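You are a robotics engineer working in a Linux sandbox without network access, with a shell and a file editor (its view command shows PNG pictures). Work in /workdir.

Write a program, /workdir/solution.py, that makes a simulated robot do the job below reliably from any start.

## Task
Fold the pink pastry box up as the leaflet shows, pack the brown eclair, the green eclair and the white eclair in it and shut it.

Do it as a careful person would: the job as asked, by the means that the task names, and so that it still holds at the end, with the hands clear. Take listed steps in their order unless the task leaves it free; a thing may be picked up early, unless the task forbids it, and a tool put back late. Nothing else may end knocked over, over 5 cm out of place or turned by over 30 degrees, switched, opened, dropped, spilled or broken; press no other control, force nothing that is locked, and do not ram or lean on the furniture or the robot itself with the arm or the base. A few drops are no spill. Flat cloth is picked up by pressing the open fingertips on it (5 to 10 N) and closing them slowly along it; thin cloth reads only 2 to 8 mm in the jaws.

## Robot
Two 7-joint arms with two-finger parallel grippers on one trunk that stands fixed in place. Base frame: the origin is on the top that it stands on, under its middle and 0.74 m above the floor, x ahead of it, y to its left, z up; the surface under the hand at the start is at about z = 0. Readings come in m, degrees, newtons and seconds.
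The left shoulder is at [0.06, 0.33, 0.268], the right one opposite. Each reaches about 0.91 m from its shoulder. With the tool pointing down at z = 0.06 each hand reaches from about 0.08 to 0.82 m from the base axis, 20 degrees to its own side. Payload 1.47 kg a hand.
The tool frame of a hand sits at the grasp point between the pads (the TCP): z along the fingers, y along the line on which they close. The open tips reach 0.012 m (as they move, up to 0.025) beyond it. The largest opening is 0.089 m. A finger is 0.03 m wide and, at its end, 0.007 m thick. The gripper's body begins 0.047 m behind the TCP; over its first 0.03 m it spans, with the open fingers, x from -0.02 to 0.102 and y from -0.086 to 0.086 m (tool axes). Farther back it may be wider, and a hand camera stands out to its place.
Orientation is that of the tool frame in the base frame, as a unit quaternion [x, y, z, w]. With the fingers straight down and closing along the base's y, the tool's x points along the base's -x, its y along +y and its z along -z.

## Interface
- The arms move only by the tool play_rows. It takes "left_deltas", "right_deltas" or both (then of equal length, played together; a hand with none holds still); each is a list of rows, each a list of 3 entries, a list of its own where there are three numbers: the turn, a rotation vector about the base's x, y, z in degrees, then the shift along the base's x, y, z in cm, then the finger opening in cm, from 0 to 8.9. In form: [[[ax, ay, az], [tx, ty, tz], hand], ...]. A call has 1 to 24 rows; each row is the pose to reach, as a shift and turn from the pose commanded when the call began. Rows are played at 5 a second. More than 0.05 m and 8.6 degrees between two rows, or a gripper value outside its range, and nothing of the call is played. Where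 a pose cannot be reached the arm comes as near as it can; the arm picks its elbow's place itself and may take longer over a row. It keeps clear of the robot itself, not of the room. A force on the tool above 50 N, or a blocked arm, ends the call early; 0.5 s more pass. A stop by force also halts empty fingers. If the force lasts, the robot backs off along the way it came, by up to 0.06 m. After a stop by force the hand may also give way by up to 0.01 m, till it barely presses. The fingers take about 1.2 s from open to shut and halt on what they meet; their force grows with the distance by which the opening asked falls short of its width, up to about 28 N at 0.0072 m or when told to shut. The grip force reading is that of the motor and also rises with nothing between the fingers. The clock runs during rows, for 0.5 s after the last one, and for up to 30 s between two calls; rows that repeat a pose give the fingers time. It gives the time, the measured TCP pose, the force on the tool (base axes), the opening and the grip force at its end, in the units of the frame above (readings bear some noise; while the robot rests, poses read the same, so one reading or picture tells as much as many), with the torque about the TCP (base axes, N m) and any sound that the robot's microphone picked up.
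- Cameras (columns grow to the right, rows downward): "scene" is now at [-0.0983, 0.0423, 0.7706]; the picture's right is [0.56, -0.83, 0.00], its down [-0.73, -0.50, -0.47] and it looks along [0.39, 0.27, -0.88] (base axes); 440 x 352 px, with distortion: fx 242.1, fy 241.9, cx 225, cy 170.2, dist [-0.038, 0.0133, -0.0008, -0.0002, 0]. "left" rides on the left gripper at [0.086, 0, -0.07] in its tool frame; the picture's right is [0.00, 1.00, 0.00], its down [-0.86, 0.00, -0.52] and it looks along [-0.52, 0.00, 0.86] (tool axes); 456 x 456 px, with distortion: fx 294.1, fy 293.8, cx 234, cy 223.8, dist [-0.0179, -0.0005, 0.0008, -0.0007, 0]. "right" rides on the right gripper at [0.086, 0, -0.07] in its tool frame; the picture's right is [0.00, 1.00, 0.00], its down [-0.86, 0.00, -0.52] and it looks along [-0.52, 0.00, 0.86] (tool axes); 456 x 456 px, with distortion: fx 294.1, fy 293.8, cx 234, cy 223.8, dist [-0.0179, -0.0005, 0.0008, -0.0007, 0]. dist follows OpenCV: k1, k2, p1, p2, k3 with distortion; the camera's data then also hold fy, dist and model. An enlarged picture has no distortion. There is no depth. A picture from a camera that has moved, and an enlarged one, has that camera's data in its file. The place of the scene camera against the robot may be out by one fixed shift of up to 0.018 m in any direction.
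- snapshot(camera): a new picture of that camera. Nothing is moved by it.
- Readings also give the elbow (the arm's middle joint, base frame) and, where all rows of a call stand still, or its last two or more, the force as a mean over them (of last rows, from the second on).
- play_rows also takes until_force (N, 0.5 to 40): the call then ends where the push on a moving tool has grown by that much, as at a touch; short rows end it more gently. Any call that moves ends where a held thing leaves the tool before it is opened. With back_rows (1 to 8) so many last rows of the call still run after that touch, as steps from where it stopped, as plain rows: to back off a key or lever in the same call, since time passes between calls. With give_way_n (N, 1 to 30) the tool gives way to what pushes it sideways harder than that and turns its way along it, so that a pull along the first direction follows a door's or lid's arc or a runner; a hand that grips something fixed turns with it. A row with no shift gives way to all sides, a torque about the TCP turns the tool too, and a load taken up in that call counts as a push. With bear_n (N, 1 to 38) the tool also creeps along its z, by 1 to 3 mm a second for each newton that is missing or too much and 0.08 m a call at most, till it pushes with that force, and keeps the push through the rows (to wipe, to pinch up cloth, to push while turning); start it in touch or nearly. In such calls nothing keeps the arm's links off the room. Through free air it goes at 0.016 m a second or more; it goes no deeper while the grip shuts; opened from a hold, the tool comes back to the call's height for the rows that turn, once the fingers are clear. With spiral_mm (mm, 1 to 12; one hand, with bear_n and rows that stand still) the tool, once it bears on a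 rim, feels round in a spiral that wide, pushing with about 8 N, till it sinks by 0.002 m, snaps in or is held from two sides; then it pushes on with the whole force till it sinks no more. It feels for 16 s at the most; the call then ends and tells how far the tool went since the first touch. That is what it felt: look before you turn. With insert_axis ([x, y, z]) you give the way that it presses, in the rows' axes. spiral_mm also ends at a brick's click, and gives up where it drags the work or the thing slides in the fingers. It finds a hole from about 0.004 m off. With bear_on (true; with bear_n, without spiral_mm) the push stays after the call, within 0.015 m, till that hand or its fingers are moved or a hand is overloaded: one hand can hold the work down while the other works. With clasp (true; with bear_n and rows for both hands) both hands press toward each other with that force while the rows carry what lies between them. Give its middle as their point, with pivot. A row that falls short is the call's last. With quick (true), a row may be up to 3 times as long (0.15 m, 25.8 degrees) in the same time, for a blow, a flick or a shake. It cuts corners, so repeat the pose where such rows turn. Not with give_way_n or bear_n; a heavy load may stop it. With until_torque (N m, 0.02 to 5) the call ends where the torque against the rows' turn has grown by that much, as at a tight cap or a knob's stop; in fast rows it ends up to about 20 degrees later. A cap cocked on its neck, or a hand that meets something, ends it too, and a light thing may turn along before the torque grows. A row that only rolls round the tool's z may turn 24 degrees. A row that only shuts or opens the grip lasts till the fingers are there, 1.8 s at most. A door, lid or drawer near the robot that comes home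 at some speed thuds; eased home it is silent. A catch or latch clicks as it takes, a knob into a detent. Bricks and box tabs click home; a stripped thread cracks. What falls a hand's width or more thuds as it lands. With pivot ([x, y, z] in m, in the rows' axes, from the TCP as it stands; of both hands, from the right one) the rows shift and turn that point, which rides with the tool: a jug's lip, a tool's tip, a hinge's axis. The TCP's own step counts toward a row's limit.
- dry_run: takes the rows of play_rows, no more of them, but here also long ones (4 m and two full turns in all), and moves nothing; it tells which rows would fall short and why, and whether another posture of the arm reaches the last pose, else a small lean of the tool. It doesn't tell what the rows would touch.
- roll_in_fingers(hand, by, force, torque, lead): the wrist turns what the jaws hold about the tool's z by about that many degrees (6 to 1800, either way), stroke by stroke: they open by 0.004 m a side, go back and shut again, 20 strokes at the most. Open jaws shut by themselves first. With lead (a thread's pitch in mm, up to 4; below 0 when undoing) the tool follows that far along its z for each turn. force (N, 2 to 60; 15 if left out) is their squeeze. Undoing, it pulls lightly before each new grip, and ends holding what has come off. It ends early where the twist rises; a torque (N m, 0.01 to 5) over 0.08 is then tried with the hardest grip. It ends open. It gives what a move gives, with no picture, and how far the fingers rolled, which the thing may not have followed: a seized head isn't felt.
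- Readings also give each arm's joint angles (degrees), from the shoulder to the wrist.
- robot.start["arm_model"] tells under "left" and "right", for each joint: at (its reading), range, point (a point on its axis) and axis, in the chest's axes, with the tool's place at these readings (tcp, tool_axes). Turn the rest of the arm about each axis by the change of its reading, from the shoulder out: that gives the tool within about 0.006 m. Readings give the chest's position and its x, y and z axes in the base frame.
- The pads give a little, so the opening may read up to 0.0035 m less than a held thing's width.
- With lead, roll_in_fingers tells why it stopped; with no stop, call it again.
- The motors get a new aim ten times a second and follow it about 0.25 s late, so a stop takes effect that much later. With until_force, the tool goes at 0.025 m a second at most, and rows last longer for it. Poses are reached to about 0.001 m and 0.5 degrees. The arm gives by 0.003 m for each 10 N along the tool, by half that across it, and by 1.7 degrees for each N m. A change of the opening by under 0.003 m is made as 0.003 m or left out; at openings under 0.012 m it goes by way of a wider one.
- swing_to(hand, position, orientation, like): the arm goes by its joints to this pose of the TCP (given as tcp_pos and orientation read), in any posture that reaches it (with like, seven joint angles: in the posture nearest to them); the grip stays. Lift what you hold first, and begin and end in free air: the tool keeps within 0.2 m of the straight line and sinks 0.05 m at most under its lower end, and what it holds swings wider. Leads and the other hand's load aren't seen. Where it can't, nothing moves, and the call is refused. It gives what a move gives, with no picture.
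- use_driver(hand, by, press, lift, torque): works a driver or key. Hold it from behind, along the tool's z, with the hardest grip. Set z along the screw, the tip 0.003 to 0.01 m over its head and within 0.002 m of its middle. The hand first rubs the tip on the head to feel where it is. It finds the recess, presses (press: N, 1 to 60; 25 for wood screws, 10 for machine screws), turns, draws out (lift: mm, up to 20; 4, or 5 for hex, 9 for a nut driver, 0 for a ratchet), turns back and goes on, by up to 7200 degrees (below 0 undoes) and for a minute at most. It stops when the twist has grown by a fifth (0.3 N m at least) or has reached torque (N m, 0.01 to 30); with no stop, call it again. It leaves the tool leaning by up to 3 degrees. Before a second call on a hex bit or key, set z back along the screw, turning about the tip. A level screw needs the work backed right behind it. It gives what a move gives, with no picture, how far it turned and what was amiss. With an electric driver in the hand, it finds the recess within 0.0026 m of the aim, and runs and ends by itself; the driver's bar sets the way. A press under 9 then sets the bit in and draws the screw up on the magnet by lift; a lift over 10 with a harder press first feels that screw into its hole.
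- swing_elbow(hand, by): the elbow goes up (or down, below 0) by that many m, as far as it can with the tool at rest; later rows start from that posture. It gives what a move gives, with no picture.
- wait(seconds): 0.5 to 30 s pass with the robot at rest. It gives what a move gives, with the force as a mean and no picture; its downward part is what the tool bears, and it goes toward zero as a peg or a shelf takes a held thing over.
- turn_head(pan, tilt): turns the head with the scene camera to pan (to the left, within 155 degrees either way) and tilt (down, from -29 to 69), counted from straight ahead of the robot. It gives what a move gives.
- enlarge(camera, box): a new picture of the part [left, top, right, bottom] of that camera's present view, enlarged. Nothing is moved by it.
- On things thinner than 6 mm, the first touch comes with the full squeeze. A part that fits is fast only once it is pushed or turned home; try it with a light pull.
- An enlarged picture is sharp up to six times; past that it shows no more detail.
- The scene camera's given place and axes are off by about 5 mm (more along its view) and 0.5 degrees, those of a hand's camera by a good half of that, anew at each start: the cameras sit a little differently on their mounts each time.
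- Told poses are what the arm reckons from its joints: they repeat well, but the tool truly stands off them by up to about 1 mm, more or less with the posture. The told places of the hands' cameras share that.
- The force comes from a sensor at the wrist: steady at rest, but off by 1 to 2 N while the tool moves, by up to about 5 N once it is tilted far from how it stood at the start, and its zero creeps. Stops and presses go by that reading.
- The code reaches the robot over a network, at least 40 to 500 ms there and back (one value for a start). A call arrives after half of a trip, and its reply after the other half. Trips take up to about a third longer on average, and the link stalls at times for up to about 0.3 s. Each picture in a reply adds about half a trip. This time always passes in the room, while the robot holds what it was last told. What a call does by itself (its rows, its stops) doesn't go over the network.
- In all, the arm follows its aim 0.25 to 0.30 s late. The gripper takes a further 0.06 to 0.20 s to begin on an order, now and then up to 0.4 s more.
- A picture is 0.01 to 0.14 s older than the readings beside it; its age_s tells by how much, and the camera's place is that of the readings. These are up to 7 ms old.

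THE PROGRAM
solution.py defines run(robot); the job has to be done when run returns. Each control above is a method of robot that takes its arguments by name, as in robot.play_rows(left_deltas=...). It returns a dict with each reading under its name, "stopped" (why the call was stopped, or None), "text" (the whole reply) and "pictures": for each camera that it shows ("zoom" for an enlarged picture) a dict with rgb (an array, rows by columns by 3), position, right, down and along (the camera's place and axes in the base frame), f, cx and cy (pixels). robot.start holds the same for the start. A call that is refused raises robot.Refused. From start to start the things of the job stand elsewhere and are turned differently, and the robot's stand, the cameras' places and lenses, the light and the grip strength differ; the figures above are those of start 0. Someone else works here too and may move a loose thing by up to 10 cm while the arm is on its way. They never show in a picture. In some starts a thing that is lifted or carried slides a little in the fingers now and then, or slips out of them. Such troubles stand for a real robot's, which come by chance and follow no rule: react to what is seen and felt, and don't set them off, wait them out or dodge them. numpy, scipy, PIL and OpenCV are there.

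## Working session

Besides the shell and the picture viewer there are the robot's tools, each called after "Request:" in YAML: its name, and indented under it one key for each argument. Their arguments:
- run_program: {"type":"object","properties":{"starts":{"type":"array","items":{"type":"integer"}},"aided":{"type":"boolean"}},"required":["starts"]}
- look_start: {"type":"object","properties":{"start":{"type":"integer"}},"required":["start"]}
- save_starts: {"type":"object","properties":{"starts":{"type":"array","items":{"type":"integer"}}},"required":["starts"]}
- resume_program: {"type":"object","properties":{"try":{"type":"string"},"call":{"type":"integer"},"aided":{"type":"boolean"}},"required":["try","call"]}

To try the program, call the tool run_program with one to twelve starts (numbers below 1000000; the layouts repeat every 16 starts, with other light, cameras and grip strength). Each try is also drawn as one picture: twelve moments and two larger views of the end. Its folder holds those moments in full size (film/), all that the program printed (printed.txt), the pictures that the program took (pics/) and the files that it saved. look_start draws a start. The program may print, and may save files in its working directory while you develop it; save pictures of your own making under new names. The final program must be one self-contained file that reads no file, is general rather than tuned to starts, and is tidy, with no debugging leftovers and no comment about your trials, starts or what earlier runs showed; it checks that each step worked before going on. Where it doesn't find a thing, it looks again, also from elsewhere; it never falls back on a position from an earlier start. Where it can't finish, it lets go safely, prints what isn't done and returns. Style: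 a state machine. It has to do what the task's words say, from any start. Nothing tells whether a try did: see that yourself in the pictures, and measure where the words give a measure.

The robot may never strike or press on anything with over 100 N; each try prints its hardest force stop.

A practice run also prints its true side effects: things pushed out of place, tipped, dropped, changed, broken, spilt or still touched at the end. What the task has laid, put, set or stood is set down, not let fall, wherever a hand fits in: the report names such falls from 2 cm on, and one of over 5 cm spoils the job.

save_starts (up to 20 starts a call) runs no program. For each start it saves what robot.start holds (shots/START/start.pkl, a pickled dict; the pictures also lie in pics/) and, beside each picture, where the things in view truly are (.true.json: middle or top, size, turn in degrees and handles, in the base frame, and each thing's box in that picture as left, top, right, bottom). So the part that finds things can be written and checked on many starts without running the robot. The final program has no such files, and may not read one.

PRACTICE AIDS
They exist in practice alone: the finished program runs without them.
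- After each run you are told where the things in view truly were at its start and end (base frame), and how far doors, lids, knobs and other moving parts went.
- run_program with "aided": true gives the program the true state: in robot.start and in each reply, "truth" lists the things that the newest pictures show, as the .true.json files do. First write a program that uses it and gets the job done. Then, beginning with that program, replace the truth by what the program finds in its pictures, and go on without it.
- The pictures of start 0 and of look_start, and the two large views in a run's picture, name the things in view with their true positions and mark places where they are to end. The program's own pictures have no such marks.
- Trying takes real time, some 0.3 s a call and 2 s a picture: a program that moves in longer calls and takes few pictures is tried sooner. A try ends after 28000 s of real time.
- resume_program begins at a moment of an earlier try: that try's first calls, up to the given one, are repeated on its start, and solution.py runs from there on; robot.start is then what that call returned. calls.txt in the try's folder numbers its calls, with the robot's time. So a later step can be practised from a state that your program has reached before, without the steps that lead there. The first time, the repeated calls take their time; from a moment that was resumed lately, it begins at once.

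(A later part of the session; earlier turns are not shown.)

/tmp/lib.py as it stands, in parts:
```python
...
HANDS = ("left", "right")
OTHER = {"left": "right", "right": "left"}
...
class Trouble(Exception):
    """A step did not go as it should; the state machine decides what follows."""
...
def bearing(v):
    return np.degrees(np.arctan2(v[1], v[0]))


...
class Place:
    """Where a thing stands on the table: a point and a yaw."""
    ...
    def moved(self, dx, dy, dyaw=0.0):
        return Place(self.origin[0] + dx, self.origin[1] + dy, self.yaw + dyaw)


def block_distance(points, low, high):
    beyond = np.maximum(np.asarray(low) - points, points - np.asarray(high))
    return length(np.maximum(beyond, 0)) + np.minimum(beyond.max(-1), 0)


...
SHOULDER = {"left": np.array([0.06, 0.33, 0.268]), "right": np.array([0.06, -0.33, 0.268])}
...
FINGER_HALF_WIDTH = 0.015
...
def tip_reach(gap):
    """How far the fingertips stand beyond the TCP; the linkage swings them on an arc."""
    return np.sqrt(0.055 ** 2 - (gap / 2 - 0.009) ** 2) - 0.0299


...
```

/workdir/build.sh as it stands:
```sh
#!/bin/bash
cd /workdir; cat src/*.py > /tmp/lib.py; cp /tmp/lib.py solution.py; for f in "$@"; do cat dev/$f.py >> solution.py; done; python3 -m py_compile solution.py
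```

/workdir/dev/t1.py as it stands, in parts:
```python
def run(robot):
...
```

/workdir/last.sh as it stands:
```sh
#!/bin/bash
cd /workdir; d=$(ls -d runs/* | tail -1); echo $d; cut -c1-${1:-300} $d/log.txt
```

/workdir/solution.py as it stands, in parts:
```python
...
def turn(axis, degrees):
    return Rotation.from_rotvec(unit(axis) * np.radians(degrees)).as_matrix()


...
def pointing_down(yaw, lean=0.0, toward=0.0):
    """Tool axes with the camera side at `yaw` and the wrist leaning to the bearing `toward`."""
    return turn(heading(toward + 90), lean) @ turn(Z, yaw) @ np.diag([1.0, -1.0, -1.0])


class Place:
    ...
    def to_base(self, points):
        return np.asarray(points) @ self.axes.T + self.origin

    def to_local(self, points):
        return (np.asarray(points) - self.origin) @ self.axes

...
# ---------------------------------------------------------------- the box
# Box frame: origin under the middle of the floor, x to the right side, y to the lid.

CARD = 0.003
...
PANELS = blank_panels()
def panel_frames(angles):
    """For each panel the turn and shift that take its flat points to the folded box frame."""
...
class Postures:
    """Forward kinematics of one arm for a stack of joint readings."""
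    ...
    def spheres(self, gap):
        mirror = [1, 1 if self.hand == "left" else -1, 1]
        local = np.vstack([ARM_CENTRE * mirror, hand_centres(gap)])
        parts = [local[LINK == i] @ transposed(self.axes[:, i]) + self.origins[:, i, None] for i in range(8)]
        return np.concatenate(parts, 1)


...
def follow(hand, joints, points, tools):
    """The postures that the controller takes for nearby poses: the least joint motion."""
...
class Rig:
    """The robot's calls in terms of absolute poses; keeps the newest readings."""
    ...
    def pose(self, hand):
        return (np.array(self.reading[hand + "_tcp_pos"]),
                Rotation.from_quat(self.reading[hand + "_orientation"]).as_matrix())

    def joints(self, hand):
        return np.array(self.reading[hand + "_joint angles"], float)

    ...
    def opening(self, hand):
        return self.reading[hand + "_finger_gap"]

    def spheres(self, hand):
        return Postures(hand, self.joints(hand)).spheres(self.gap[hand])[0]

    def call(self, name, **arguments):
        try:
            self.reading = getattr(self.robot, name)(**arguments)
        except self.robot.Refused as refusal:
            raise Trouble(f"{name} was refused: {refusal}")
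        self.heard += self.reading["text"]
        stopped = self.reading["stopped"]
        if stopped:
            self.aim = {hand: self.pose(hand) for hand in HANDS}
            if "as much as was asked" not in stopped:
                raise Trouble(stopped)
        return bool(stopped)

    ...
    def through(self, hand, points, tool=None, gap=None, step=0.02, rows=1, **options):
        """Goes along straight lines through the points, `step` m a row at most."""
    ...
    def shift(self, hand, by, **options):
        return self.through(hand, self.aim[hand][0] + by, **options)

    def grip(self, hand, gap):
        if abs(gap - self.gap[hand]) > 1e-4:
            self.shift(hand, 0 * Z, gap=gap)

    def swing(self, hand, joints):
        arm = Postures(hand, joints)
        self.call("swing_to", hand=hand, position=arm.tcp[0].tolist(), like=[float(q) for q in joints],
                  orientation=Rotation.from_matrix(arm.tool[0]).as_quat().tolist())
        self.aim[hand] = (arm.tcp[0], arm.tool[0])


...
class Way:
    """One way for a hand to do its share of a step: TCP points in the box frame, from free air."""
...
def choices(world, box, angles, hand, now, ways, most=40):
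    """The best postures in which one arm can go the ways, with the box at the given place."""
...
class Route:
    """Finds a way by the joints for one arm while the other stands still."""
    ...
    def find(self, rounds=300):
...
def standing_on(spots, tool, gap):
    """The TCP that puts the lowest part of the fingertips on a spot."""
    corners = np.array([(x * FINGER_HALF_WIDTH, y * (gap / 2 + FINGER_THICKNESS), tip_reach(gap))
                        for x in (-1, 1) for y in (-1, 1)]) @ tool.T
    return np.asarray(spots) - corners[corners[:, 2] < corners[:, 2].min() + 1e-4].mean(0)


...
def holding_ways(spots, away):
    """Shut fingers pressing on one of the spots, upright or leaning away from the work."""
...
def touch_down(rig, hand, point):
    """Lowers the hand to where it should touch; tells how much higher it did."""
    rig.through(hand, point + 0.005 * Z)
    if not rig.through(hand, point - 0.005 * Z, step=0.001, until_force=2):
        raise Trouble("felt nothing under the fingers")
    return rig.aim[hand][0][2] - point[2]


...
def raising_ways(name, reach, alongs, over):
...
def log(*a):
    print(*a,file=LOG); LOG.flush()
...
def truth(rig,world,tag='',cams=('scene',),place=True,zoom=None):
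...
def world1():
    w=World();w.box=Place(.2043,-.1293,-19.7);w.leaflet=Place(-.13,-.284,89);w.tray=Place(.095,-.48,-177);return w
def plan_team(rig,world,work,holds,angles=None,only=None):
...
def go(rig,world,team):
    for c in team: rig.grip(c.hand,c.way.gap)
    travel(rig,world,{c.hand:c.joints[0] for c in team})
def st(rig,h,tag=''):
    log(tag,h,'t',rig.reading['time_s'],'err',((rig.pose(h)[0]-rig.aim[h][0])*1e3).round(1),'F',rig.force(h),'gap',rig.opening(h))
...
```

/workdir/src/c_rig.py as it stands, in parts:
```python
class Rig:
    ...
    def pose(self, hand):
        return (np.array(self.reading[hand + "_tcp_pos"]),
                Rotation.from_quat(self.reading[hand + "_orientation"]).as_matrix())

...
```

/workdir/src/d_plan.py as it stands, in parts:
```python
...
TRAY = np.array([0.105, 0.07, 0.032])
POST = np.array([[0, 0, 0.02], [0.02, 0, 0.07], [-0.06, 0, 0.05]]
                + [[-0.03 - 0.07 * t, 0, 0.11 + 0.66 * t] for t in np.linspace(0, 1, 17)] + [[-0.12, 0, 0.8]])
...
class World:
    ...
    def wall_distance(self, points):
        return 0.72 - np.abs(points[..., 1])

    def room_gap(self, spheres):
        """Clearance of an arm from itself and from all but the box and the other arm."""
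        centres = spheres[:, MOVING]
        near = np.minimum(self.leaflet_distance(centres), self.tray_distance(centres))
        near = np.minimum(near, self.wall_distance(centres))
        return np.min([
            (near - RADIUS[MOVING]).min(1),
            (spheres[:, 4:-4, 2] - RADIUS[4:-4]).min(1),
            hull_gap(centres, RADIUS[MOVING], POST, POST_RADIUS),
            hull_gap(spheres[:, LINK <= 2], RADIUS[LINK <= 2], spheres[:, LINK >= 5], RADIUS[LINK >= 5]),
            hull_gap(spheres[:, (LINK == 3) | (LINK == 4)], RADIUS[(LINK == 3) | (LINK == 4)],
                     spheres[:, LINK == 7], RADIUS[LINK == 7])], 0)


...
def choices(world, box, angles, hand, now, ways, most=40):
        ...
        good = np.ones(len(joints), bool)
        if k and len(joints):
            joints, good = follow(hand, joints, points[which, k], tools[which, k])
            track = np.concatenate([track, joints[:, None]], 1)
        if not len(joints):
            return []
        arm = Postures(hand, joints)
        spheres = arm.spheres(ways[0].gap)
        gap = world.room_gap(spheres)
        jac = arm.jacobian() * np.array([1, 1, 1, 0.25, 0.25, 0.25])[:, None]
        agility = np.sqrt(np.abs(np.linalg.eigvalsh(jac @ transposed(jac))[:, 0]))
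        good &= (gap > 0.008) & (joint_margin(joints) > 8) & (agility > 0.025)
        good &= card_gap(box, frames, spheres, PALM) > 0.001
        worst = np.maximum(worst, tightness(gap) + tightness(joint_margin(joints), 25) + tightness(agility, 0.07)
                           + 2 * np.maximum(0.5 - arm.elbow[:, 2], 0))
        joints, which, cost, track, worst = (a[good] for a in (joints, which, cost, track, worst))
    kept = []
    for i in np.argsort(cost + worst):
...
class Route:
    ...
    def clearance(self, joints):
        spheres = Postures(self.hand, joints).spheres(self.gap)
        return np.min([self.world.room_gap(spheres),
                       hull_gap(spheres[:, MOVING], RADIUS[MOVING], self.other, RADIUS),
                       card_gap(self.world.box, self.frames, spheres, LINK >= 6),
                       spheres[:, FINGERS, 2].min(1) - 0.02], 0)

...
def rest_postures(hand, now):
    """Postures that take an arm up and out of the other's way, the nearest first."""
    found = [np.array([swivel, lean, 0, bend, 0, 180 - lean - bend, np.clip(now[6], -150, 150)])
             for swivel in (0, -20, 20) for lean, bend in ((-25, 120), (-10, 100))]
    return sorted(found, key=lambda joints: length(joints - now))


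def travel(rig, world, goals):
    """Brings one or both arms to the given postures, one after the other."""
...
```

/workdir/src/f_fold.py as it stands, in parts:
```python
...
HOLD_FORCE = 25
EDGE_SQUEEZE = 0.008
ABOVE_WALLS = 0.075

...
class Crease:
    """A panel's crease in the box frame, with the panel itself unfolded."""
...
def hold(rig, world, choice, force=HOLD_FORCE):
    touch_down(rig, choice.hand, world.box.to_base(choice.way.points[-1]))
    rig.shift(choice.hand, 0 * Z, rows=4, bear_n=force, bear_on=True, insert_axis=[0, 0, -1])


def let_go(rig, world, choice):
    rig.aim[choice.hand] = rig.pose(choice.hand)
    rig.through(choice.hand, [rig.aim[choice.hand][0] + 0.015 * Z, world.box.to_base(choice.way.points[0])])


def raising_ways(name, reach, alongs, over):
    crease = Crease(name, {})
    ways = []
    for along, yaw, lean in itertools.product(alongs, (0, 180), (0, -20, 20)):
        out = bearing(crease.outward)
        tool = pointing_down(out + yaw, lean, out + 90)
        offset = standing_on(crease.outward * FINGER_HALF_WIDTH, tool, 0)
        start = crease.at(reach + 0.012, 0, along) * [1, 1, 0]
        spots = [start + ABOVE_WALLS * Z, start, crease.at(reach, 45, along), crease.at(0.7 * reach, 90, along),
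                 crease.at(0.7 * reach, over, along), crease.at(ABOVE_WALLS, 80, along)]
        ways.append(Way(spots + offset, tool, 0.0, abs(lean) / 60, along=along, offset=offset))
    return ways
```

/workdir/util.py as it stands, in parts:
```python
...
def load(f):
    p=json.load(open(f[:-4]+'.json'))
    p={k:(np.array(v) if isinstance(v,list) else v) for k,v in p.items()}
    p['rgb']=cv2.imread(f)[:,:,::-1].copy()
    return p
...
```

```bash
cd /workdir && cat > fake.py <<'E'
"""kinematic stand-in for the robot, and a sphere viewer"""
import sys,pickle,numpy as np,cv2,runpy,types
from scipy.spatial.transform import Rotation
def lib(path='/workdir/solution.py'):
    m=types.ModuleType('sol');exec(compile(open(path).read(),path,'exec'),m.__dict__);return m
class Fake:
    class Refused(Exception): pass
    def __init__(s,L,start):
        s.L=L;s.start=pickle.load(open(f'/workdir/shots/{start}/start.pkl','rb'))
        s.q={h:np.array(s.start[h+'_joint angles'],float) for h in L.HANDS};s.g={h:.0889 for h in L.HANDS};s.t=0;s.n=0
    def reply(s,stopped=None):
        r={'stopped':stopped,'text':'','time_s':round(s.t,1),'truth':[]};s.n+=1
        for h in s.q:
            a=s.L.Postures(h,s.q[h]);r[h+'_tcp_pos']=a.tcp[0].tolist();r[h+'_orientation']=Rotation.from_matrix(a.tool[0]).as_quat().tolist()
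            r[h+'_joint angles']=s.q[h].tolist();r[h+'_force']=[0,0,0];r[h+'_wrist_torque']=[0,0,0];r[h+'_finger_gap']=s.g[h];r[h+'_finger_force']=0
        return r
    def play_rows(s,until_force=None,**kw):
        for h in s.q:
            rows=kw.get(h+'_deltas')
            if not rows: continue
            a=s.L.Postures(h,s.q[h]);p,R=a.tcp[0],a.tool[0]
            if until_force: rows=rows[:max(1,len(rows)//2)]
            for rv,d,g in rows:
                s.q[h]=s.L.follow(h,s.q[h][None],(p+np.array(d)/100)[None],(Rotation.from_rotvec(rv,degrees=True).as_matrix()@R)[None])[0][0];s.g[h]=g/100;s.t+=.2
        s.t+=.7
        return s.reply('as much as was asked' if until_force else None)
    def swing_to(s,hand,like,**kw):
        s.t+=.7+np.abs(s.q[hand]-like).max()/40;s.q[hand]=np.array(like);return s.reply()
    def turn_head(s,**kw): return s.reply()
    snapshot=enlarge=wait=turn_head
def draw(L,w,arms,box=None,angles=None,S=520):
    box=box or w.box;out=[]
    for R in (np.array([[0,-1,0],[-1,0,0],[0,0,-1.]]),np.array([[0,1,0],[.42,0,-.91],[-.91,0,-.42]])):
        im=np.full((S,S,3),255,np.uint8);k=S/1.1
        uv=lambda P:(((np.asarray(P)-[.2,0,.2*(R[0,1]>0)])@R.T)[...,:2]*k+S/2).astype(np.int32)
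        for pl,h,c in((w.leaflet,L.LEAFLET,(0,160,0)),(w.tray,L.TRAY,(0,100,160))):
            cv2.polylines(im,[uv(pl.to_base(np.array([[1,1,0],[1,-1,0],[-1,-1,0],[-1,1,0]])*h))],True,c)
        cv2.polylines(im,[uv(w.leaflet.to_base(np.array([[1,1,1],[1,-1,0],[-1,-1,0],[-1,1,1]])*L.LEAFLET))],True,(0,160,0))
        if getattr(w,'table_outline',None) is not None: cv2.polylines(im,[uv(w.table_outline)],True,(0,0,0))
        for n,(ax,sh) in L.panel_frames(angles or w.angles).items():
            p=uv(box.to_base(L.PANELS[n].outline@ax.T+sh));cv2.fillPoly(im,[p],(190,170,240));cv2.polylines(im,[p],True,(60,40,120))
        items=[(c,r,(90,90,90)) for c,r in zip(L.POST,L.POST_RADIUS)]
        for h,sp in arms: items+=[(c,r,(200,100,0) if h=='left' else (0,0,200)) for c,r in zip(sp,L.RADIUS)]
        for c,r,col in items: cv2.circle(im,tuple(map(int,uv(c))),int(r*k),col,1,cv2.LINE_AA)
        out.append(im)
    return np.hstack(out)
E
cat > /tmp/a.py <<'E'
import sys;sys.path.insert(0,'/workdir')
from fake import *
L=lib();R=Fake(L,1);rig=L.Rig(R);w=L.world1()
rig.swing('right',np.array([0,-15,0,119,0,76,91.]))
name='right side'
team=L.plan_team(rig,w,L.raising_ways(name,.051,(0,),160)[::3],L.holding_ways([(-.03,0)],180),{name:90})
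for c in team: rig.grip(c.hand,0)
cv2.imwrite('/workdir/view/a.png',draw(L,w,[(c.hand,c.spheres[0]) for c in team]))
import time
for a,b in (team,team[::-1]):
    r=L.Route(w,a.hand,0,rig.spheres(b.hand),rig.joints(a.hand),a.joints[0]);t=time.time();print(a.hand,r.end_gaps,r.find(),time.time()-t)
    r=L.Route(w,b.hand,0,a.spheres[0],rig.joints(b.hand),b.joints[0]);print(b.hand,r.end_gaps,r.find(),time.time()-t)
E
cd /tmp && python3 a.py
```

```text
right [0.1263 0.0436] [array([  0., -15.,   0., 119.,   0.,  76.,  91.]), array([-69.7202,  32.7604,  78.0767, 133.9753, -36.7253,  82.42  ,  96.5938]), array([-69.9243,  80.3447, 104.2932, 149.1779, -72.8424,  88.8925, 100.    ])] 0.26806211471557617
left [ 0.0436 -0.0007] [array([  40.7,   17.8,    5.6,   90.2,   -1.8,   72.1, -133.5]), array([  46.4142,   11.1766,   12.3374,   82.377 ,  -42.7286,   81.0598, -102.9351]), array([ 67.1874,   3.2168,  24.4264,  82.1518, -44.5218,  87.8186, -73.4093]), array([ 66.3644,  11.8608,  12.4236, 101.0014, -29.9155,  82.8036, -35.0561]), array([ 76.5435,  20.8247,   9.9948,  99.984 , -29.2625,  81.2137,  -0.9996]), array([ 86.3216,  29.6874,   8.1677,  98.9958, -28.6096,  79.6764,  12.    ])] 0.5222437381744385
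left [ 0.141  -0.0603] [array([  40.7,   17.8,    5.6,   90.2,   -1.8,   72.1, -133.5]), array([ 75.2267,  13.0037,  19.0316,  89.6991, -27.7009,  80.9029,  -4.2256]), array([ 81.7992,  22.8692,  18.3172,  98.1293, -30.2623,  81.5713,   5.0228]), array([ 86.3216,  29.6874,   8.1677,  98.9958, -28.6096,  79.6764,  12.    ])] 0.258648157119751
right [-0.0603  0.011 ] [array([  0., -15.,   0., 119.,   0.,  76.,  91.]), array([-69.9243,  80.3447, 104.2932, 149.1779, -72.8424,  88.8925, 100.    ])] 0.2622554302215576
```

View /workdir/view/a.png

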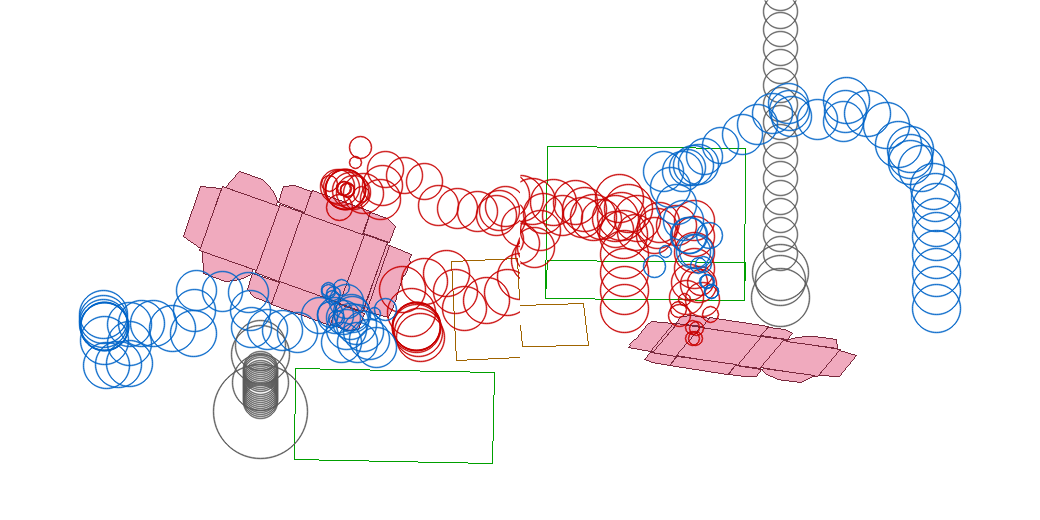

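```bash
cd /workdir && python3 - <<'E'
s=open('src/d_plan.py').read()
s=s.replace("def room_gap(self, spheres):","def room_gap(self, hand, spheres):")
s=s.replace("""        near = np.minimum(near, self.wall_distance(centres))
""","""        pillar = block_distance(centres, SHOULDER[OTHER[hand]] * [1, 1, 0], SHOULDER[OTHER[hand]]) - PILLAR_RADIUS
        near = np.minimum(np.minimum(near, pillar), self.wall_distance(centres))
""")
s=s.replace("POST = np","PILLAR_RADIUS = 0.06\nPOST = np",1)
s=s.replace("world.room_gap(spheres)\n","world.room_gap(hand, spheres)\n").replace("self.world.room_gap(spheres)","self.world.room_gap(self.hand, spheres)")
open('src/d_plan.py','w').write(s)
E
./build.sh h t1; cat > dry.py <<'E'
import sys,os;sys.path.insert(0,'/workdir');os.chdir('/tmp')
from fake import *
L=lib();R=Fake(L,int(sys.argv[1]));L.run(R);print(R.t,R.n)
E
python3 dry.py 1; head -5 /tmp/log.txt
```

```text
61.10500000000029 44
  plan left 10 150 inf
  plan right 12 150 3.53
   right [-34.  30.  77. 129. 141. -51. -92.] z [ 0.  0. -1.] x [1. 0. 0.] 1.02 0.6
   left [-31. -42.  85. 155. -73. -51.  28.] z [ 0.29 -0.5  -0.82] x [-0.32 -0.86  0.41] 1.33 0.6
held t 22.4 box [ 0.2043 -0.1293] -19.7 0 tilt None {} FL [0 0 0] FR [0 0 0]
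```

Request:
run_program:
  starts: [1]
  aided: true

```text
start 1: the program ran to its end; ended at 74 s after 44 calls; force stops 0; side effects: none; picture: runs/016_start1/film.png
truly, at the start (base frame, m): pink pastry box middle [0.204, -0.129, 0.002], turned -20.0 degrees; eclair middle [0.161, -0.476, 0.017], turned -180.0 degrees; pink pastry box inside top [0.205, -0.128, 0.003], turned -20.0 degrees; eclair middle [0.095, -0.48, 0.017], turned -177.0 degrees; eclair middle [0.029, -0.484, 0.017], turned -174.0 degrees; pink pastry box right back ear middle [0.332, -0.075, 0.002], turned to 0.0 degrees (shut 90.0, open 0.0); pink pastry box right lid wing middle [0.354, 0.016, 0.002], turned to 0.0 degrees (shut 90.0, open 0.0); pink pastry box right side middle [0.301, -0.164, 0.002], turned to -0.0 degrees (shut 90.0, open 0.0); pink pastry box lid middle [0.267, 0.044, 0.002], turned to 0.0 degrees (shut 90.0, open 0.0); pink pastry box back wall middle [0.236, -0.04, 0.002], turned to -0.0 degrees (shut 90.0, open 0.0); pink pastry box lid flap middle [0.296, 0.124, 0.002], turned to 0.0 degrees (shut 90.0, open 0.0); pink pastry box right front ear middle [0.268, -0.253, 0.002], turned to -0.0 degrees (shut 90.0, open 0.0); eclair tray middle [0.095, -0.48, 0.005], turned -177.0 degrees; pink pastry box left lid wing middle [0.182, 0.078, 0.002], turned to 0.0 degrees (shut 90.0, open 0.0); pink pastry box front wall middle [0.172, -0.219, 0.002], turned to -0.0 degrees (shut 90.0, open 0.0); pink pastry box left back ear middle [0.14, -0.006, 0.002], turned to 0.0 degrees (shut 90.0, open 0.0)
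truly, at the end (base frame, m): pink pastry box middle [0.204, -0.129, 0.002], turned -20.0 degrees; pink pastry box inside top [0.204, -0.128, 0.003], turned -20.0 degrees; eclair middle [0.029, -0.484, 0.017], turned -174.0 degrees; pink pastry box right side middle [0.277, -0.155, 0.027], turned to 87.4 degrees (shut 90.0, open 0.0); pink pastry box left side middle [0.108, -0.095, 0.002], turned to 0.1 degrees (shut 90.0, open 0.0); pink pastry box left back ear middle [0.14, -0.006, 0.002], turned to 0.1 degrees (shut 90.0, open 0.0); pink pastry box right front ear middle [0.263, -0.245, 0.026], turned to -36.3 degrees (shut 90.0, open 0.0); pink pastry box right back ear middle [0.323, -0.077, 0.026], turned to -36.3 degrees (shut 90.0, open 0.0); pink pastry box back wall middle [0.236, -0.04, 0.002], turned to 0.0 degrees (shut 90.0, open 0.0); pink pastry box front wall middle [0.172, -0.218, 0.002], turned to 0.0 degrees (shut 90.0, open 0.0); pink pastry box left lid wing middle [0.181, 0.078, 0.002], turned to -0.0 degrees (shut 90.0, open 0.0); pink pastry box left front ear middle [0.076, -0.184, 0.002], turned to 0.0 degrees (shut 90.0, open 0.0); pink pastry box lid middle [0.266, 0.044, 0.002], turned to -0.0 degrees (shut 90.0, open 0.0); pink pastry box wall top middle [0.162, -0.246, 0.002], turned to -0.0 degrees (shut 90.0, open 0.0); pink pastry box inner wall middle [0.153, -0.272, 0.002], turned to -0.0 degrees (shut 90.0, open 0.0); pink pastry box right lid wing middle [0.353, 0.017, 0.002], turned to -0.0 degrees (shut 90.0, open 0.0)
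truly, parts that move: pink pastry box right back ear turns from 90 (shut) to 0 (open) degrees: 0 at the start, -72.4 to 0 on the way, -36.3 at the end; pink pastry box right lid wing turns from 90 (shut) to 0 (open) degrees: 0 at the start, 0 to 0 on the way, -0 at the end; pink pastry box right side turns from 90 (shut) to 0 (open) degrees: -0 at the start, -0 to 160 on the way, 87.4 at the end; pink pastry box lid turns from 90 (shut) to 0 (open) degrees: 0 at the start, -0.1 to 0 on the way, -0 at the end; pink pastry box back wall turns from 90 (shut) to 0 (open) degrees: -0 at the start, -0 to 0.2 on the way, 0 at the end; pink pastry box lid flap turns from 90 (shut) to 0 (open) degrees: 0 at the start, 0 to 0 on the way, -0 at the end; pink pastry box right front ear turns from 90 (shut) to 0 (open) degrees: -0 at the start, -72.5 to -0 on the way, -36.3 at the end; pink pastry box left lid wing turns from 90 (shut) to 0 (open) degrees: 0 at the start, 0 to 0 on the way, -0 at the end
```

```bash
cd /workdir && ./last.sh
```

```text
runs/016_start1
  plan left 10 150 inf
  plan right 12 150 3.52
   right [-34.  30.  77. 129. 141. -51. -92.] z [ 0.  0. -1.] x [1. 0. 0.] 1.02 0.7
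   left [-31. -42.  85. 155. -73. -51.  28.] z [ 0.29 -0.5  -0.82] x [-0.32 -0.86  0.41] 1.33 0.7
held t 28.2 box [ 0.2047 -0.1297] -19.7 13 tilt 0 {} FL [-4.89  6.16 19.62] FR [-0.2   0.06  0.09]
dz -5.863986500215246e-05 edge -3.3212107796998236e-05
sq F out,up 15.0 -0.10000000000000003 p 50.4 -1.0
12 F out,up 14.1 -0.40000000000000013 p 49.2 7.9
24 F out,up 14.1 0.9000000000000002 p 47.0 16.8
36 F out,up 13.6 4.000000000000001 p 42.7 26.0
48 F out,up 13.9 8.100000000000001 p 37.3 33.6
48 t 43.0 box [ 0.2047 -0.1297] -19.7 15 tilt 0 {'rs': 42.9} FL [-6.3  6.8 25.1] FR [12.  -7.6  8.1]
90 F out,up 2.1 0.5000000000000001 p 2.6 34.2
90 t 45.3 box [ 0.2047 -0.1297] -19.7 15 tilt 0 {'rs': 88.2} FL [-6.2  6.7 25.1] FR [ 1.6 -1.8  0.5]
130 F out,up 2.8 1.9000000000000004 p -19.9 28.3
130 t 48.4 box [ 0.2047 -0.1297] -19.7 15 tilt 0 {'rs': 127.2} FL [-6.3  6.5 25. ] FR [ 2.7 -0.8  1.9]
rel t 51.5 box [ 0.2047 -0.1297] -19.7 15 tilt 0 {'rs': 69.2} FL [-6.2  6.4 25.1] FR [-0.1 -0.2  0.2]
145 F out,up 5.9 6.900000000000002 p -25.1 24.0
145 t 54.6 box [ 0.2047 -0.1297] -19.7 15 tilt 0 {'rs': 138.7, 'rfe': -7.3, 'rbe': -7.3} FL [-6.1  6.  24.7] FR [ 5.2 -3.   6.9]
rel t 57.7 box [ 0.2047 -0.1297] -19.7 15 tilt 0 {'rs': 74.4, 'rfe': -0.8, 'rbe': -0.8} FL [-6.1  6.  24.7] FR [-0.2  0.   0.1]
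160 F out,up 8.8 21.300000000000004 p -28.2 20.3
160 t 60.8 box [ 0.2047 -0.1297] -19.7 15 tilt 0 {'rs': 146.7, 'rfe': -25.9, 'rbe': -25.9} FL [-6.   5.9 24.5] FR [ 7.1 -6.2 21.3]
rel t 63.9 box [ 0.2047 -0.1297] -19.7 15 tilt 0 {'rs': 81.1, 'rfe': -14.4, 'rbe': -14.4} FL [-5.9  5.7 24.6] FR [-0.1  0.2  0.1]
172 F out,up 8.2 28.300000000000008 p -30.2 15.8
172 t 67.0 box [ 0.2047 -0.1297] -19.7 15 tilt 0 {'rs': 160.0, 'rfe': -72.5, 'rbe': -72.4} FL [-5.7  5.5 24.3] FR [ 6.2 -6.9 28.3]
rel t 70.1 box [ 0.2047 -0.1297] -19.7 15 tilt 0 {'rs': 87.4, 'rfe': -36.3, 'rbe': -36.3} FL [-5.9  5.5 24.4] FR [-0.2  0.2  0.2]
 left t 73.8 err [ -0.5   2.1 -11.2] F [-1.4  0.2 -0.9] gap 0.0
end t 73.8 box [ 0.2039 -0.1288] -19.7 14 tilt 0 {'rs': 87.4, 'rfe': -36.3, 'rbe': -36.3} FL [-1.4  0.2 -0.9] FR [0.1 0.  0.1]
```

```bash
cd /workdir
cat > dev/t2.py <<'E'
def run(robot):
    rig=Rig(robot);w=world1();robot.turn_head(pan=-5,tilt=62)
    rig.swing('right',np.array([0,-15,0,119,0,76,91.]))
    gap=.08;h='left'
    ways=[]
    for yaw in (90,270):
        tool=pointing_down(yaw);p=standing_on([0,.05,CARD],tool,gap);ways.append(Way([p+.05*Z,p],tool,gap))
    c=choices(w,w.box,{},h,rig.joints(h),ways)[0];go(rig,w,[c]);log(c.joints[0])
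    touch_down(rig,h,w.box.to_base(c.way.points[1]));z0=rig.aim[h][0][2]
    for depth,d,rot,n in((.001,[0,.03,0],0,6),(.001,[0,0,0],10,6),(.003,[0,.03,0],0,6),(.003,[0,0,0],10,6),(.003,[0,.03,0],0,20),(.003,[0,0,0],10,20),(.006,[0,.03,0],0,6),(.006,[0,0,0],10,6),(.003,[.03,0,0],0,6),(.003,[-.03,0,0],0,6),(.003,[.03,0,0],-10,6)):
        p,R=rig.aim[h];p=p.copy();p[2]=z0-depth;rig.through(h,p);st(rig,h,'pre')
        rig.through(h,p+d,turn(Z,rot)@R,rows=n);b=w.box;truth(rig,w,(depth,d,rot,n));log('   moved',(w.box.to_base(b.to_local(p))-p)[:2],round(w.box.yaw-b.yaw,1))
    rig.shift(h,.05*Z)
E
./build.sh h t2; python3 dry.py 1
```

```text
47.63000000000008 40
```

Request:
run_program:
  starts: [1]
  aided: true

```text
start 1: the program crashed; ended at 22 s after 14 calls; force stops 0; side effects: sus box is still touched; sus box back is still touched; picture: runs/017_start1/film.png
truly, at the start (base frame, m): pink pastry box middle [0.204, -0.129, 0.002], turned -20.0 degrees; eclair middle [0.161, -0.476, 0.017], turned -180.0 degrees; pink pastry box inside top [0.205, -0.128, 0.003], turned -20.0 degrees; eclair middle [0.095, -0.48, 0.017], turned -177.0 degrees; eclair middle [0.029, -0.484, 0.017], turned -174.0 degrees; pink pastry box right back ear middle [0.332, -0.075, 0.002], turned to 0.0 degrees (shut 90.0, open 0.0); pink pastry box right lid wing middle [0.354, 0.016, 0.002], turned to 0.0 degrees (shut 90.0, open 0.0); pink pastry box right side middle [0.301, -0.164, 0.002], turned to -0.0 degrees (shut 90.0, open 0.0); pink pastry box lid middle [0.267, 0.044, 0.002], turned to 0.0 degrees (shut 90.0, open 0.0); pink pastry box back wall middle [0.236, -0.04, 0.002], turned to -0.0 degrees (shut 90.0, open 0.0); pink pastry box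 lid flap middle [0.296, 0.124, 0.002], turned to 0.0 degrees (shut 90.0, open 0.0); pink pastry box right front ear middle [0.268, -0.253, 0.002], turned to -0.0 degrees (shut 90.0, open 0.0); eclair tray middle [0.095, -0.48, 0.005], turned -177.0 degrees; pink pastry box left lid wing middle [0.182, 0.078, 0.002], turned to 0.0 degrees (shut 90.0, open 0.0); pink pastry box front wall middle [0.172, -0.219, 0.002], turned to -0.0 degrees (shut 90.0, open 0.0); pink pastry box left back ear middle [0.14, -0.006, 0.002], turned to 0.0 degrees (shut 90.0, open 0.0)
truly, at the end (base frame, m): pink pastry box middle [0.206, -0.1, 0.002], turned -20.0 degrees; pink pastry box inside top [0.207, -0.099, 0.003], turned -20.0 degrees; eclair middle [0.029, -0.484, 0.017], turned -174.0 degrees; pink pastry box back wall middle [0.239, -0.011, 0.002], turned to 0.0 degrees (shut 90.0, open 0.0); pink pastry box left back ear middle [0.143, 0.023, 0.002], turned to 0.1 degrees (shut 90.0, open 0.0); pink pastry box right back ear middle [0.334, -0.047, 0.002], turned to 0.2 degrees (shut 90.0, open 0.0); pink pastry box left side middle [0.11, -0.065, 0.002], turned to 0.2 degrees (shut 90.0, open 0.0); pink pastry box lid middle [0.27, 0.073, 0.002], turned to -0.0 degrees (shut 90.0, open 0.0); pink pastry box right side middle [0.302, -0.136, 0.002], turned to 0.2 degrees (shut 90.0, open 0.0); pink pastry box left lid wing middle [0.185, 0.107, 0.002], turned to 0.0 degrees (shut 90.0, open 0.0); pink pastry box right lid wing middle [0.356, 0.044, 0.002], turned to 0.0 degrees (shut 90.0, open 0.0); pink pastry box front wall middle [0.173, -0.189, 0.002], turned to 0.0 degrees (shut 90.0, open 0.0); pink pastry box left front ear middle [0.077, -0.154, 0.002], turned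 to -0.0 degrees (shut 90.0, open 0.0); pink pastry box wall top middle [0.163, -0.216, 0.002], turned to -0.0 degrees (shut 90.0, open 0.0); pink pastry box right front ear middle [0.269, -0.225, 0.002], turned to 0.0 degrees (shut 90.0, open 0.0); pink pastry box lid flap middle [0.299, 0.152, 0.002], turned to -0.0 degrees (shut 90.0, open 0.0)
truly, parts that move: pink pastry box right back ear turns from 90 (shut) to 0 (open) degrees: 0 at the start, 0 to 0.2 on the way, 0.2 at the end; pink pastry box right lid wing turns from 90 (shut) to 0 (open) degrees: 0 at the start, 0 to 0 on the way, 0 at the end; pink pastry box right side turns from 90 (shut) to 0 (open) degrees: -0 at the start, -0 to 0.2 on the way, 0.2 at the end; pink pastry box lid turns from 90 (shut) to 0 (open) degrees: 0 at the start, 0 to 0 on the way, -0 at the end; pink pastry box back wall turns from 90 (shut) to 0 (open) degrees: -0 at the start, -0 to -0 on the way, 0 at the end; pink pastry box lid flap turns from 90 (shut) to 0 (open) degrees: 0 at the start, 0 to 0 on the way, -0 at the end; pink pastry box right front ear turns from 90 (shut) to 0 (open) degrees: -0 at the start, -0 to -0 on the way, 0 at the end; pink pastry box left lid wing turns from 90 (shut) to 0 (open) degrees: 0 at the start, 0 to 0 on the way, 0 at the end
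Traceback (most recent call last):
  File "solution.py", line 720, in run
    rig.through(h,p+d,turn(Z,rot)@R,rows=n);b=w.box;truth(rig,w,(depth,d,rot,n));log('   moved',(w.box.to_base(b.to_local(p))-p)[:2],round(w.box.yaw-b.yaw,1))
    ~~~~~~~~~~~^^^^^^^^^^^^^^^^^^^^^^^^^^^^
  File "solution.py", line 344, in through
    return self.play(hand, poses, gap, **options)
           ~~~~~~~~~^^^^^^^^^^^^^^^^^^^^^^^^^^^^^
  File "solution.py", line 325, in play
    if self.call("play_rows", **{hand + "_deltas": rows}, **options):
       ~~~~~~~~~^^^^^^^^^^^^^^^^^^^^^^^^^^^^^^^^^^^^^^^^^^^^^^^^^^^^
  File "solution.py", line 661, in _logged
    try: return _call(self,name,**kw)
                ~~~~~^^^^^^^^^^^^^^^^
  File "solution.py", line 313, in call
    raise Trouble(stopped)
<run_path>.Trouble: stopped in row 5 (left hand): the held thing left the tool; the commanded pose is now the measured one
```

```bash
cd /workdir && ./last.sh 130
```

```text
runs/017_start1
[ 46.4922  10.891   21.9939 133.9367  -6.8901  36.1455 -36.    ]
pre left t 13.2 err [ 0.1 -0.1  0.9] F [0.  0.5 2.5] gap 0.0805
(0.001, [0, 0.03, 0], 0, 6) t 15.2 box [ 0.2046 -0.1146] -20.5 12 tilt 0 {} FL [ 0.2 -1.2  3.1] FR [-0.1 -0.1  0. ]
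   moved [0.001  0.0144] -0.8
pre left t 16.5 err [-0.2 -0.6  0.9] F [ 0.26 -1.24  2.95] gap 0.0805
(0.001, [0, 0, 0], 10, 6) t 18.5 box [ 0.2045 -0.1145] -20.4 12 tilt 0 {} FL [ 0.1 -0.3  3.1] FR [-0.1  0.  -0.1]
   moved [-0.0002  0.0001] 0.1
pre left t 19.8 err [0.2 0.  2.5] F [-0.1  2.9  8.2] gap 0.0812
```

```bash
cd /workdir
python3 - <<'E'
s=open('src/f_fold.py').read()
s=s[:s.index("def raising_ways")]
s=s.replace("EDGE_SQUEEZE = 0.008\n","")
s=s.replace("""    rig.aim[choice.hand] = rig.pose(choice.hand)
    rig.through(choice.hand, [rig.aim[choice.hand][0] + 0.015 * Z, world.box.to_base(choice.way.points[0])])
""","""    rig.shift(choice.hand, 0.022 * Z, rows=3)
    rig.aim[choice.hand] = rig.pose(choice.hand)
    rig.through(choice.hand, world.box.to_base(choice.way.points[0]))
""")
s+='''class Raising:
    """Lifts a flat panel by friction on its cut edge, then folds it past upright so that it stays."""

    def __init__(self, name, reach, squeeze, over, alongs):
        self.name, self.reach, self.squeeze, self.over, self.alongs = name, reach, squeeze, over, alongs
        self.crease = Crease(name, {})
        self.radius = reach - 0.015

    def ways(self, angles):
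        crease, ways = self.crease, []
        out = bearing(crease.outward)
        for along, yaw, lean in itertools.product(self.alongs, (0, 180), (0, -20, 20)):
            tool = pointing_down(out + yaw, lean, out + 90)
            offset = standing_on(crease.outward * FINGER_HALF_WIDTH, tool, 0) + crease.axis * along
            start = crease.at(self.reach + 0.01, 0, behind=CARD / 2)
            end = crease.at(self.reach + 0.01, self.over / 2)
            spots = [start + ABOVE_WALLS * Z, start, crease.at(self.reach, 45), crease.at(self.radius, 90),
                     crease.at(self.radius, self.over), end + 0.025 * Z]
            ways.append(Way(spots + offset, tool, 0.0, abs(lean) / 60, offset=offset))
        return ways

    def do(self, rig, box, hand, way):
        def at(radius, degrees):
            return box.to_base(self.crease.at(radius, degrees, behind=CARD / 2) + way.offset) + error

        outward = box.axes @ self.crease.outward
        error = Z * (touch_down(rig, hand, box.to_base(way.points[1])) - 0.0002)
        if not rig.through(hand, at(self.reach - 0.008, 0), box.axes @ way.tool, step=0.001, until_force=2.5):
            raise Trouble(f"felt no edge of the {self.name}")
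        error = error + outward * ((rig.aim[hand][0] - at(self.reach, 0)) @ outward)
        log('   edge error',error*1e3)
        pressed = self.reach - self.squeeze
        path = [at(pressed, a) for a in (0, 0, *np.linspace(0, 48, 8))]
        path += [at(r, a) for r, a in np.linspace((pressed, 48), (self.radius, 80), 5)[1:]]
        path += [at(self.radius, a) for a in (*np.arange(90, self.over, 10), self.over, self.over)]
        rig.through(hand, path)
        st(rig,hand,'   over')
        back = [at(self.radius, a) for a in np.linspace(self.over, self.over / 2, 6)[1:]]
        rig.through(hand, back + [at(self.reach + 0.01, self.over / 2), box.to_base(way.points[-1])])


class Sweeping:
    """Swings an ear of a raised side inward with an upright finger."""

    def __init__(self, name, over=135):
        self.name, self.over = name, over

    def path(self, angles, tool, degrees):
        panel = PANELS[self.name]
        hinge = Crease(panel.parent, {}).at(0.028, angles[panel.parent]) * X + panel.pivot * Y + 0.012 * Z
        inward = -PANELS[panel.parent].outward
        points = []
        for a in np.radians(degrees):
            ahead = inward * np.cos(a) - panel.outward * np.sin(a)
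            girth = np.abs(ahead @ tool[:, :2]) @ [FINGER_HALF_WIDTH, 0.01]
            points.append(hinge + 0.036 * (panel.outward * np.cos(a) + inward * np.sin(a)) - ahead * girth)
        return np.array(points) - tool[:, 2] * tip_reach(0)

    def ways(self, angles):
        ways = []
        for yaw in range(0, 360, 30):
            tool = pointing_down(yaw)
            path = self.path(angles, tool, [angles[self.name] - 30, 50, self.over, 65])
            lift = (ABOVE_WALLS - 0.005) * Z
            ways.append(Way([path[0] + lift, *path, path[-1] + lift], tool, 0.0))
        return ways

    def do(self, rig, box, hand, way, angles):
        sweep = [*np.linspace(angles[self.name] - 30, self.over, 12), self.over, 110, 90, 65]
        rig.through(hand, box.to_base([*self.path(angles, way.tool, sweep), way.points[-1]]), step=0.025)
'''
open('src/f_fold.py','w').write(s)
s=open('src/c_rig.py').read()
open('src/c_rig.py','w').write(s)
E
cat >> dev/h.py <<'E'
def carry(rig,w,side,goal):
    s=np.sign(PANELS[side].pivot[0]);best=None;gap=.05
    for h in HANDS:
        ways=[]
        for yaw in (90,270):
            tool=pointing_down(yaw);p=np.array([s*.0785,.0,.028+tip_reach(0)]);pts=[p+[s*.007,0,.05],p];tools=[tool,tool]
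            n=int(abs(goal.yaw-w.box.yaw)/20)+4
            for k in np.linspace(0,1,n)[1:]:
                b=w.box.moved(*((goal.origin-w.box.origin)[:2]*k),(goal.yaw-w.box.yaw)*k)
                pts.append(w.box.to_local(b.to_base(p)));tools.append(w.box.axes.T@b.axes@tool)
            ways.append(Way(pts,tools,gap))
        c=choices(w,w.box,{},h,rig.joints(h),ways)
        if c and (best is None or c[0].cost<best.cost): best=c[0]
    h=best.hand;log('carry',h,best.joints[0].round(),best.cost)
    rig.grip(h,gap);travel(rig,w,{OTHER[h]:rest_postures(OTHER[h],rig.joints(OTHER[h]))[0],h:best.joints[0]})
    rig.through(h,w.box.to_base(best.way.points[0]-.05*Z));rig.through(h,w.box.to_base(best.way.points[1]),gap=.02);rig.grip(h,0);st(rig,h,'pinch')
    for p,t in zip(best.way.points[2:],best.way.tools[2:]): rig.through(h,w.box.to_base(p),w.box.axes@t,step=.015)
    st(rig,h,'carried');rig.grip(h,gap);rig.shift(h,.06*Z);w.box=goal
    travel(rig,w,{h:rest_postures(h,rig.joints(h))[0]})
def step(rig,w,fold,spots,away,force=25,**kw):
    team=plan_team(rig,w,fold.ways(w.angles),holding_ways(spots,away))
    go(rig,w,team);wk,hd=team
    hold(rig,w,hd,force);fold.do(rig,w.box,wk.hand,wk.way,**kw);let_go(rig,w,hd)
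    truth(rig,w,fold.name,('scene',wk.hand))
E
cat > dev/t3.py <<'E'
def run(robot):
    rig=Rig(robot);w=world1();robot.turn_head(pan=0,tilt=62)
    rig.swing('right',np.array([0,-15,0,119,0,76,91.]))
    step(rig,w,Raising('right side',.051,.008,139,(-.045,0,.045)),[(-.055,-.04),(-.055,.05)],180)
    w.angles['right side']=72
    carry(rig,w,'right side',Place(.23,-.02,0));truth(rig,w,'carried')
    step(rig,w,Raising('left side',.051,.008,139,(-.045,0,.045)),[(.03,-.04),(.03,.05)],0)
E
./build.sh h t3; python3 dry.py 1; cat /tmp/log.txt
```

```text
  plan left 40 150 1.24
  plan right 40 150 0.94
   right [  5.   5.  34. 134. -15.  61.  68.] z [-0.   -0.34 -0.94] x [ 1. -0. -0.] 0.53 1.2
   left [117.  16. -38. 123.  14.  45. -84.] z [ 0.  0. -1.] x [-0.71 -0.71  0.  ] 0.41 1.2
   edge error [ 1.3874 -0.4968 -0.2   ]
   over right t 24.8 err [-0. -0.  0.] F [0 0 0] gap 0.0
right side t 29.9 box [ 0.2043 -0.1293] -19.7 0 tilt None {} FL [0 0 0] FR [0 0 0]
carry left [102.  27. -41. 110.  23.  51. -60.] 0.1286578190102488
pinch left t 37.6 err [-0.  0.  0.] F [0 0 0] gap 0.0
carried left t 42.1 err [-0.  0.  0.] F [0 0 0] gap 0.0
carried t 48.1 box [ 0.23 -0.02] 0 0 tilt None {} FL [0 0 0] FR [0 0 0]
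  plan left 0 0 inf
  plan right 0 0 infTraceback (most recent call last):
  File "/workdir/dry.py", line 3, in <module>
    L=lib();R=Fake(L,int(sys.argv[1]));L.run(R);print(R.t,R.n)
                                       ~~~~~^^^
  File "/workdir/solution.py", line 797, in run
    step(rig,w,Raising('left side',.051,.008,139,(-.045,0,.045)),[(.03,-.04),(.03,.05)],0)
    ~~~~^^^^^^^^^^^^^^^^^^^^^^^^^^^^^^^^^^^^^^^^^^^^^^^^^^^^^^^^^^^^^^^^^^^^^^^^^^^^^^^^^^
  File "/workdir/solution.py", line 787, in step
    team=plan_team(rig,w,fold.ways(w.angles),holding_ways(spots,away))
  File "/workdir/solution.py", line 759, in plan_team
    if best[1] is None: raise Trouble('no team')
                        ^^^^^^^^^^^^^^^^^^^^^^^^
sol.Trouble: no team
```

```bash
cd /workdir && sed -i 's/Place(.23,-.02,0)/Place(.275,-.02,0)/' dev/t3.py && cat >> dev/t3.py <<'E'
    if w.angles['left side']<1: w.angles['left side']=72
    for n in ('left front ear','right front ear','left back ear','right back ear'):
        front='front' in n
        step(rig,w,Sweeping(n),[(0,.2 if front else -.15)],90 if front else -90,10,angles=dict(w.angles))
E
./build.sh h t3; python3 dry.py 1
```

```text
135.70270483547313 91
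```

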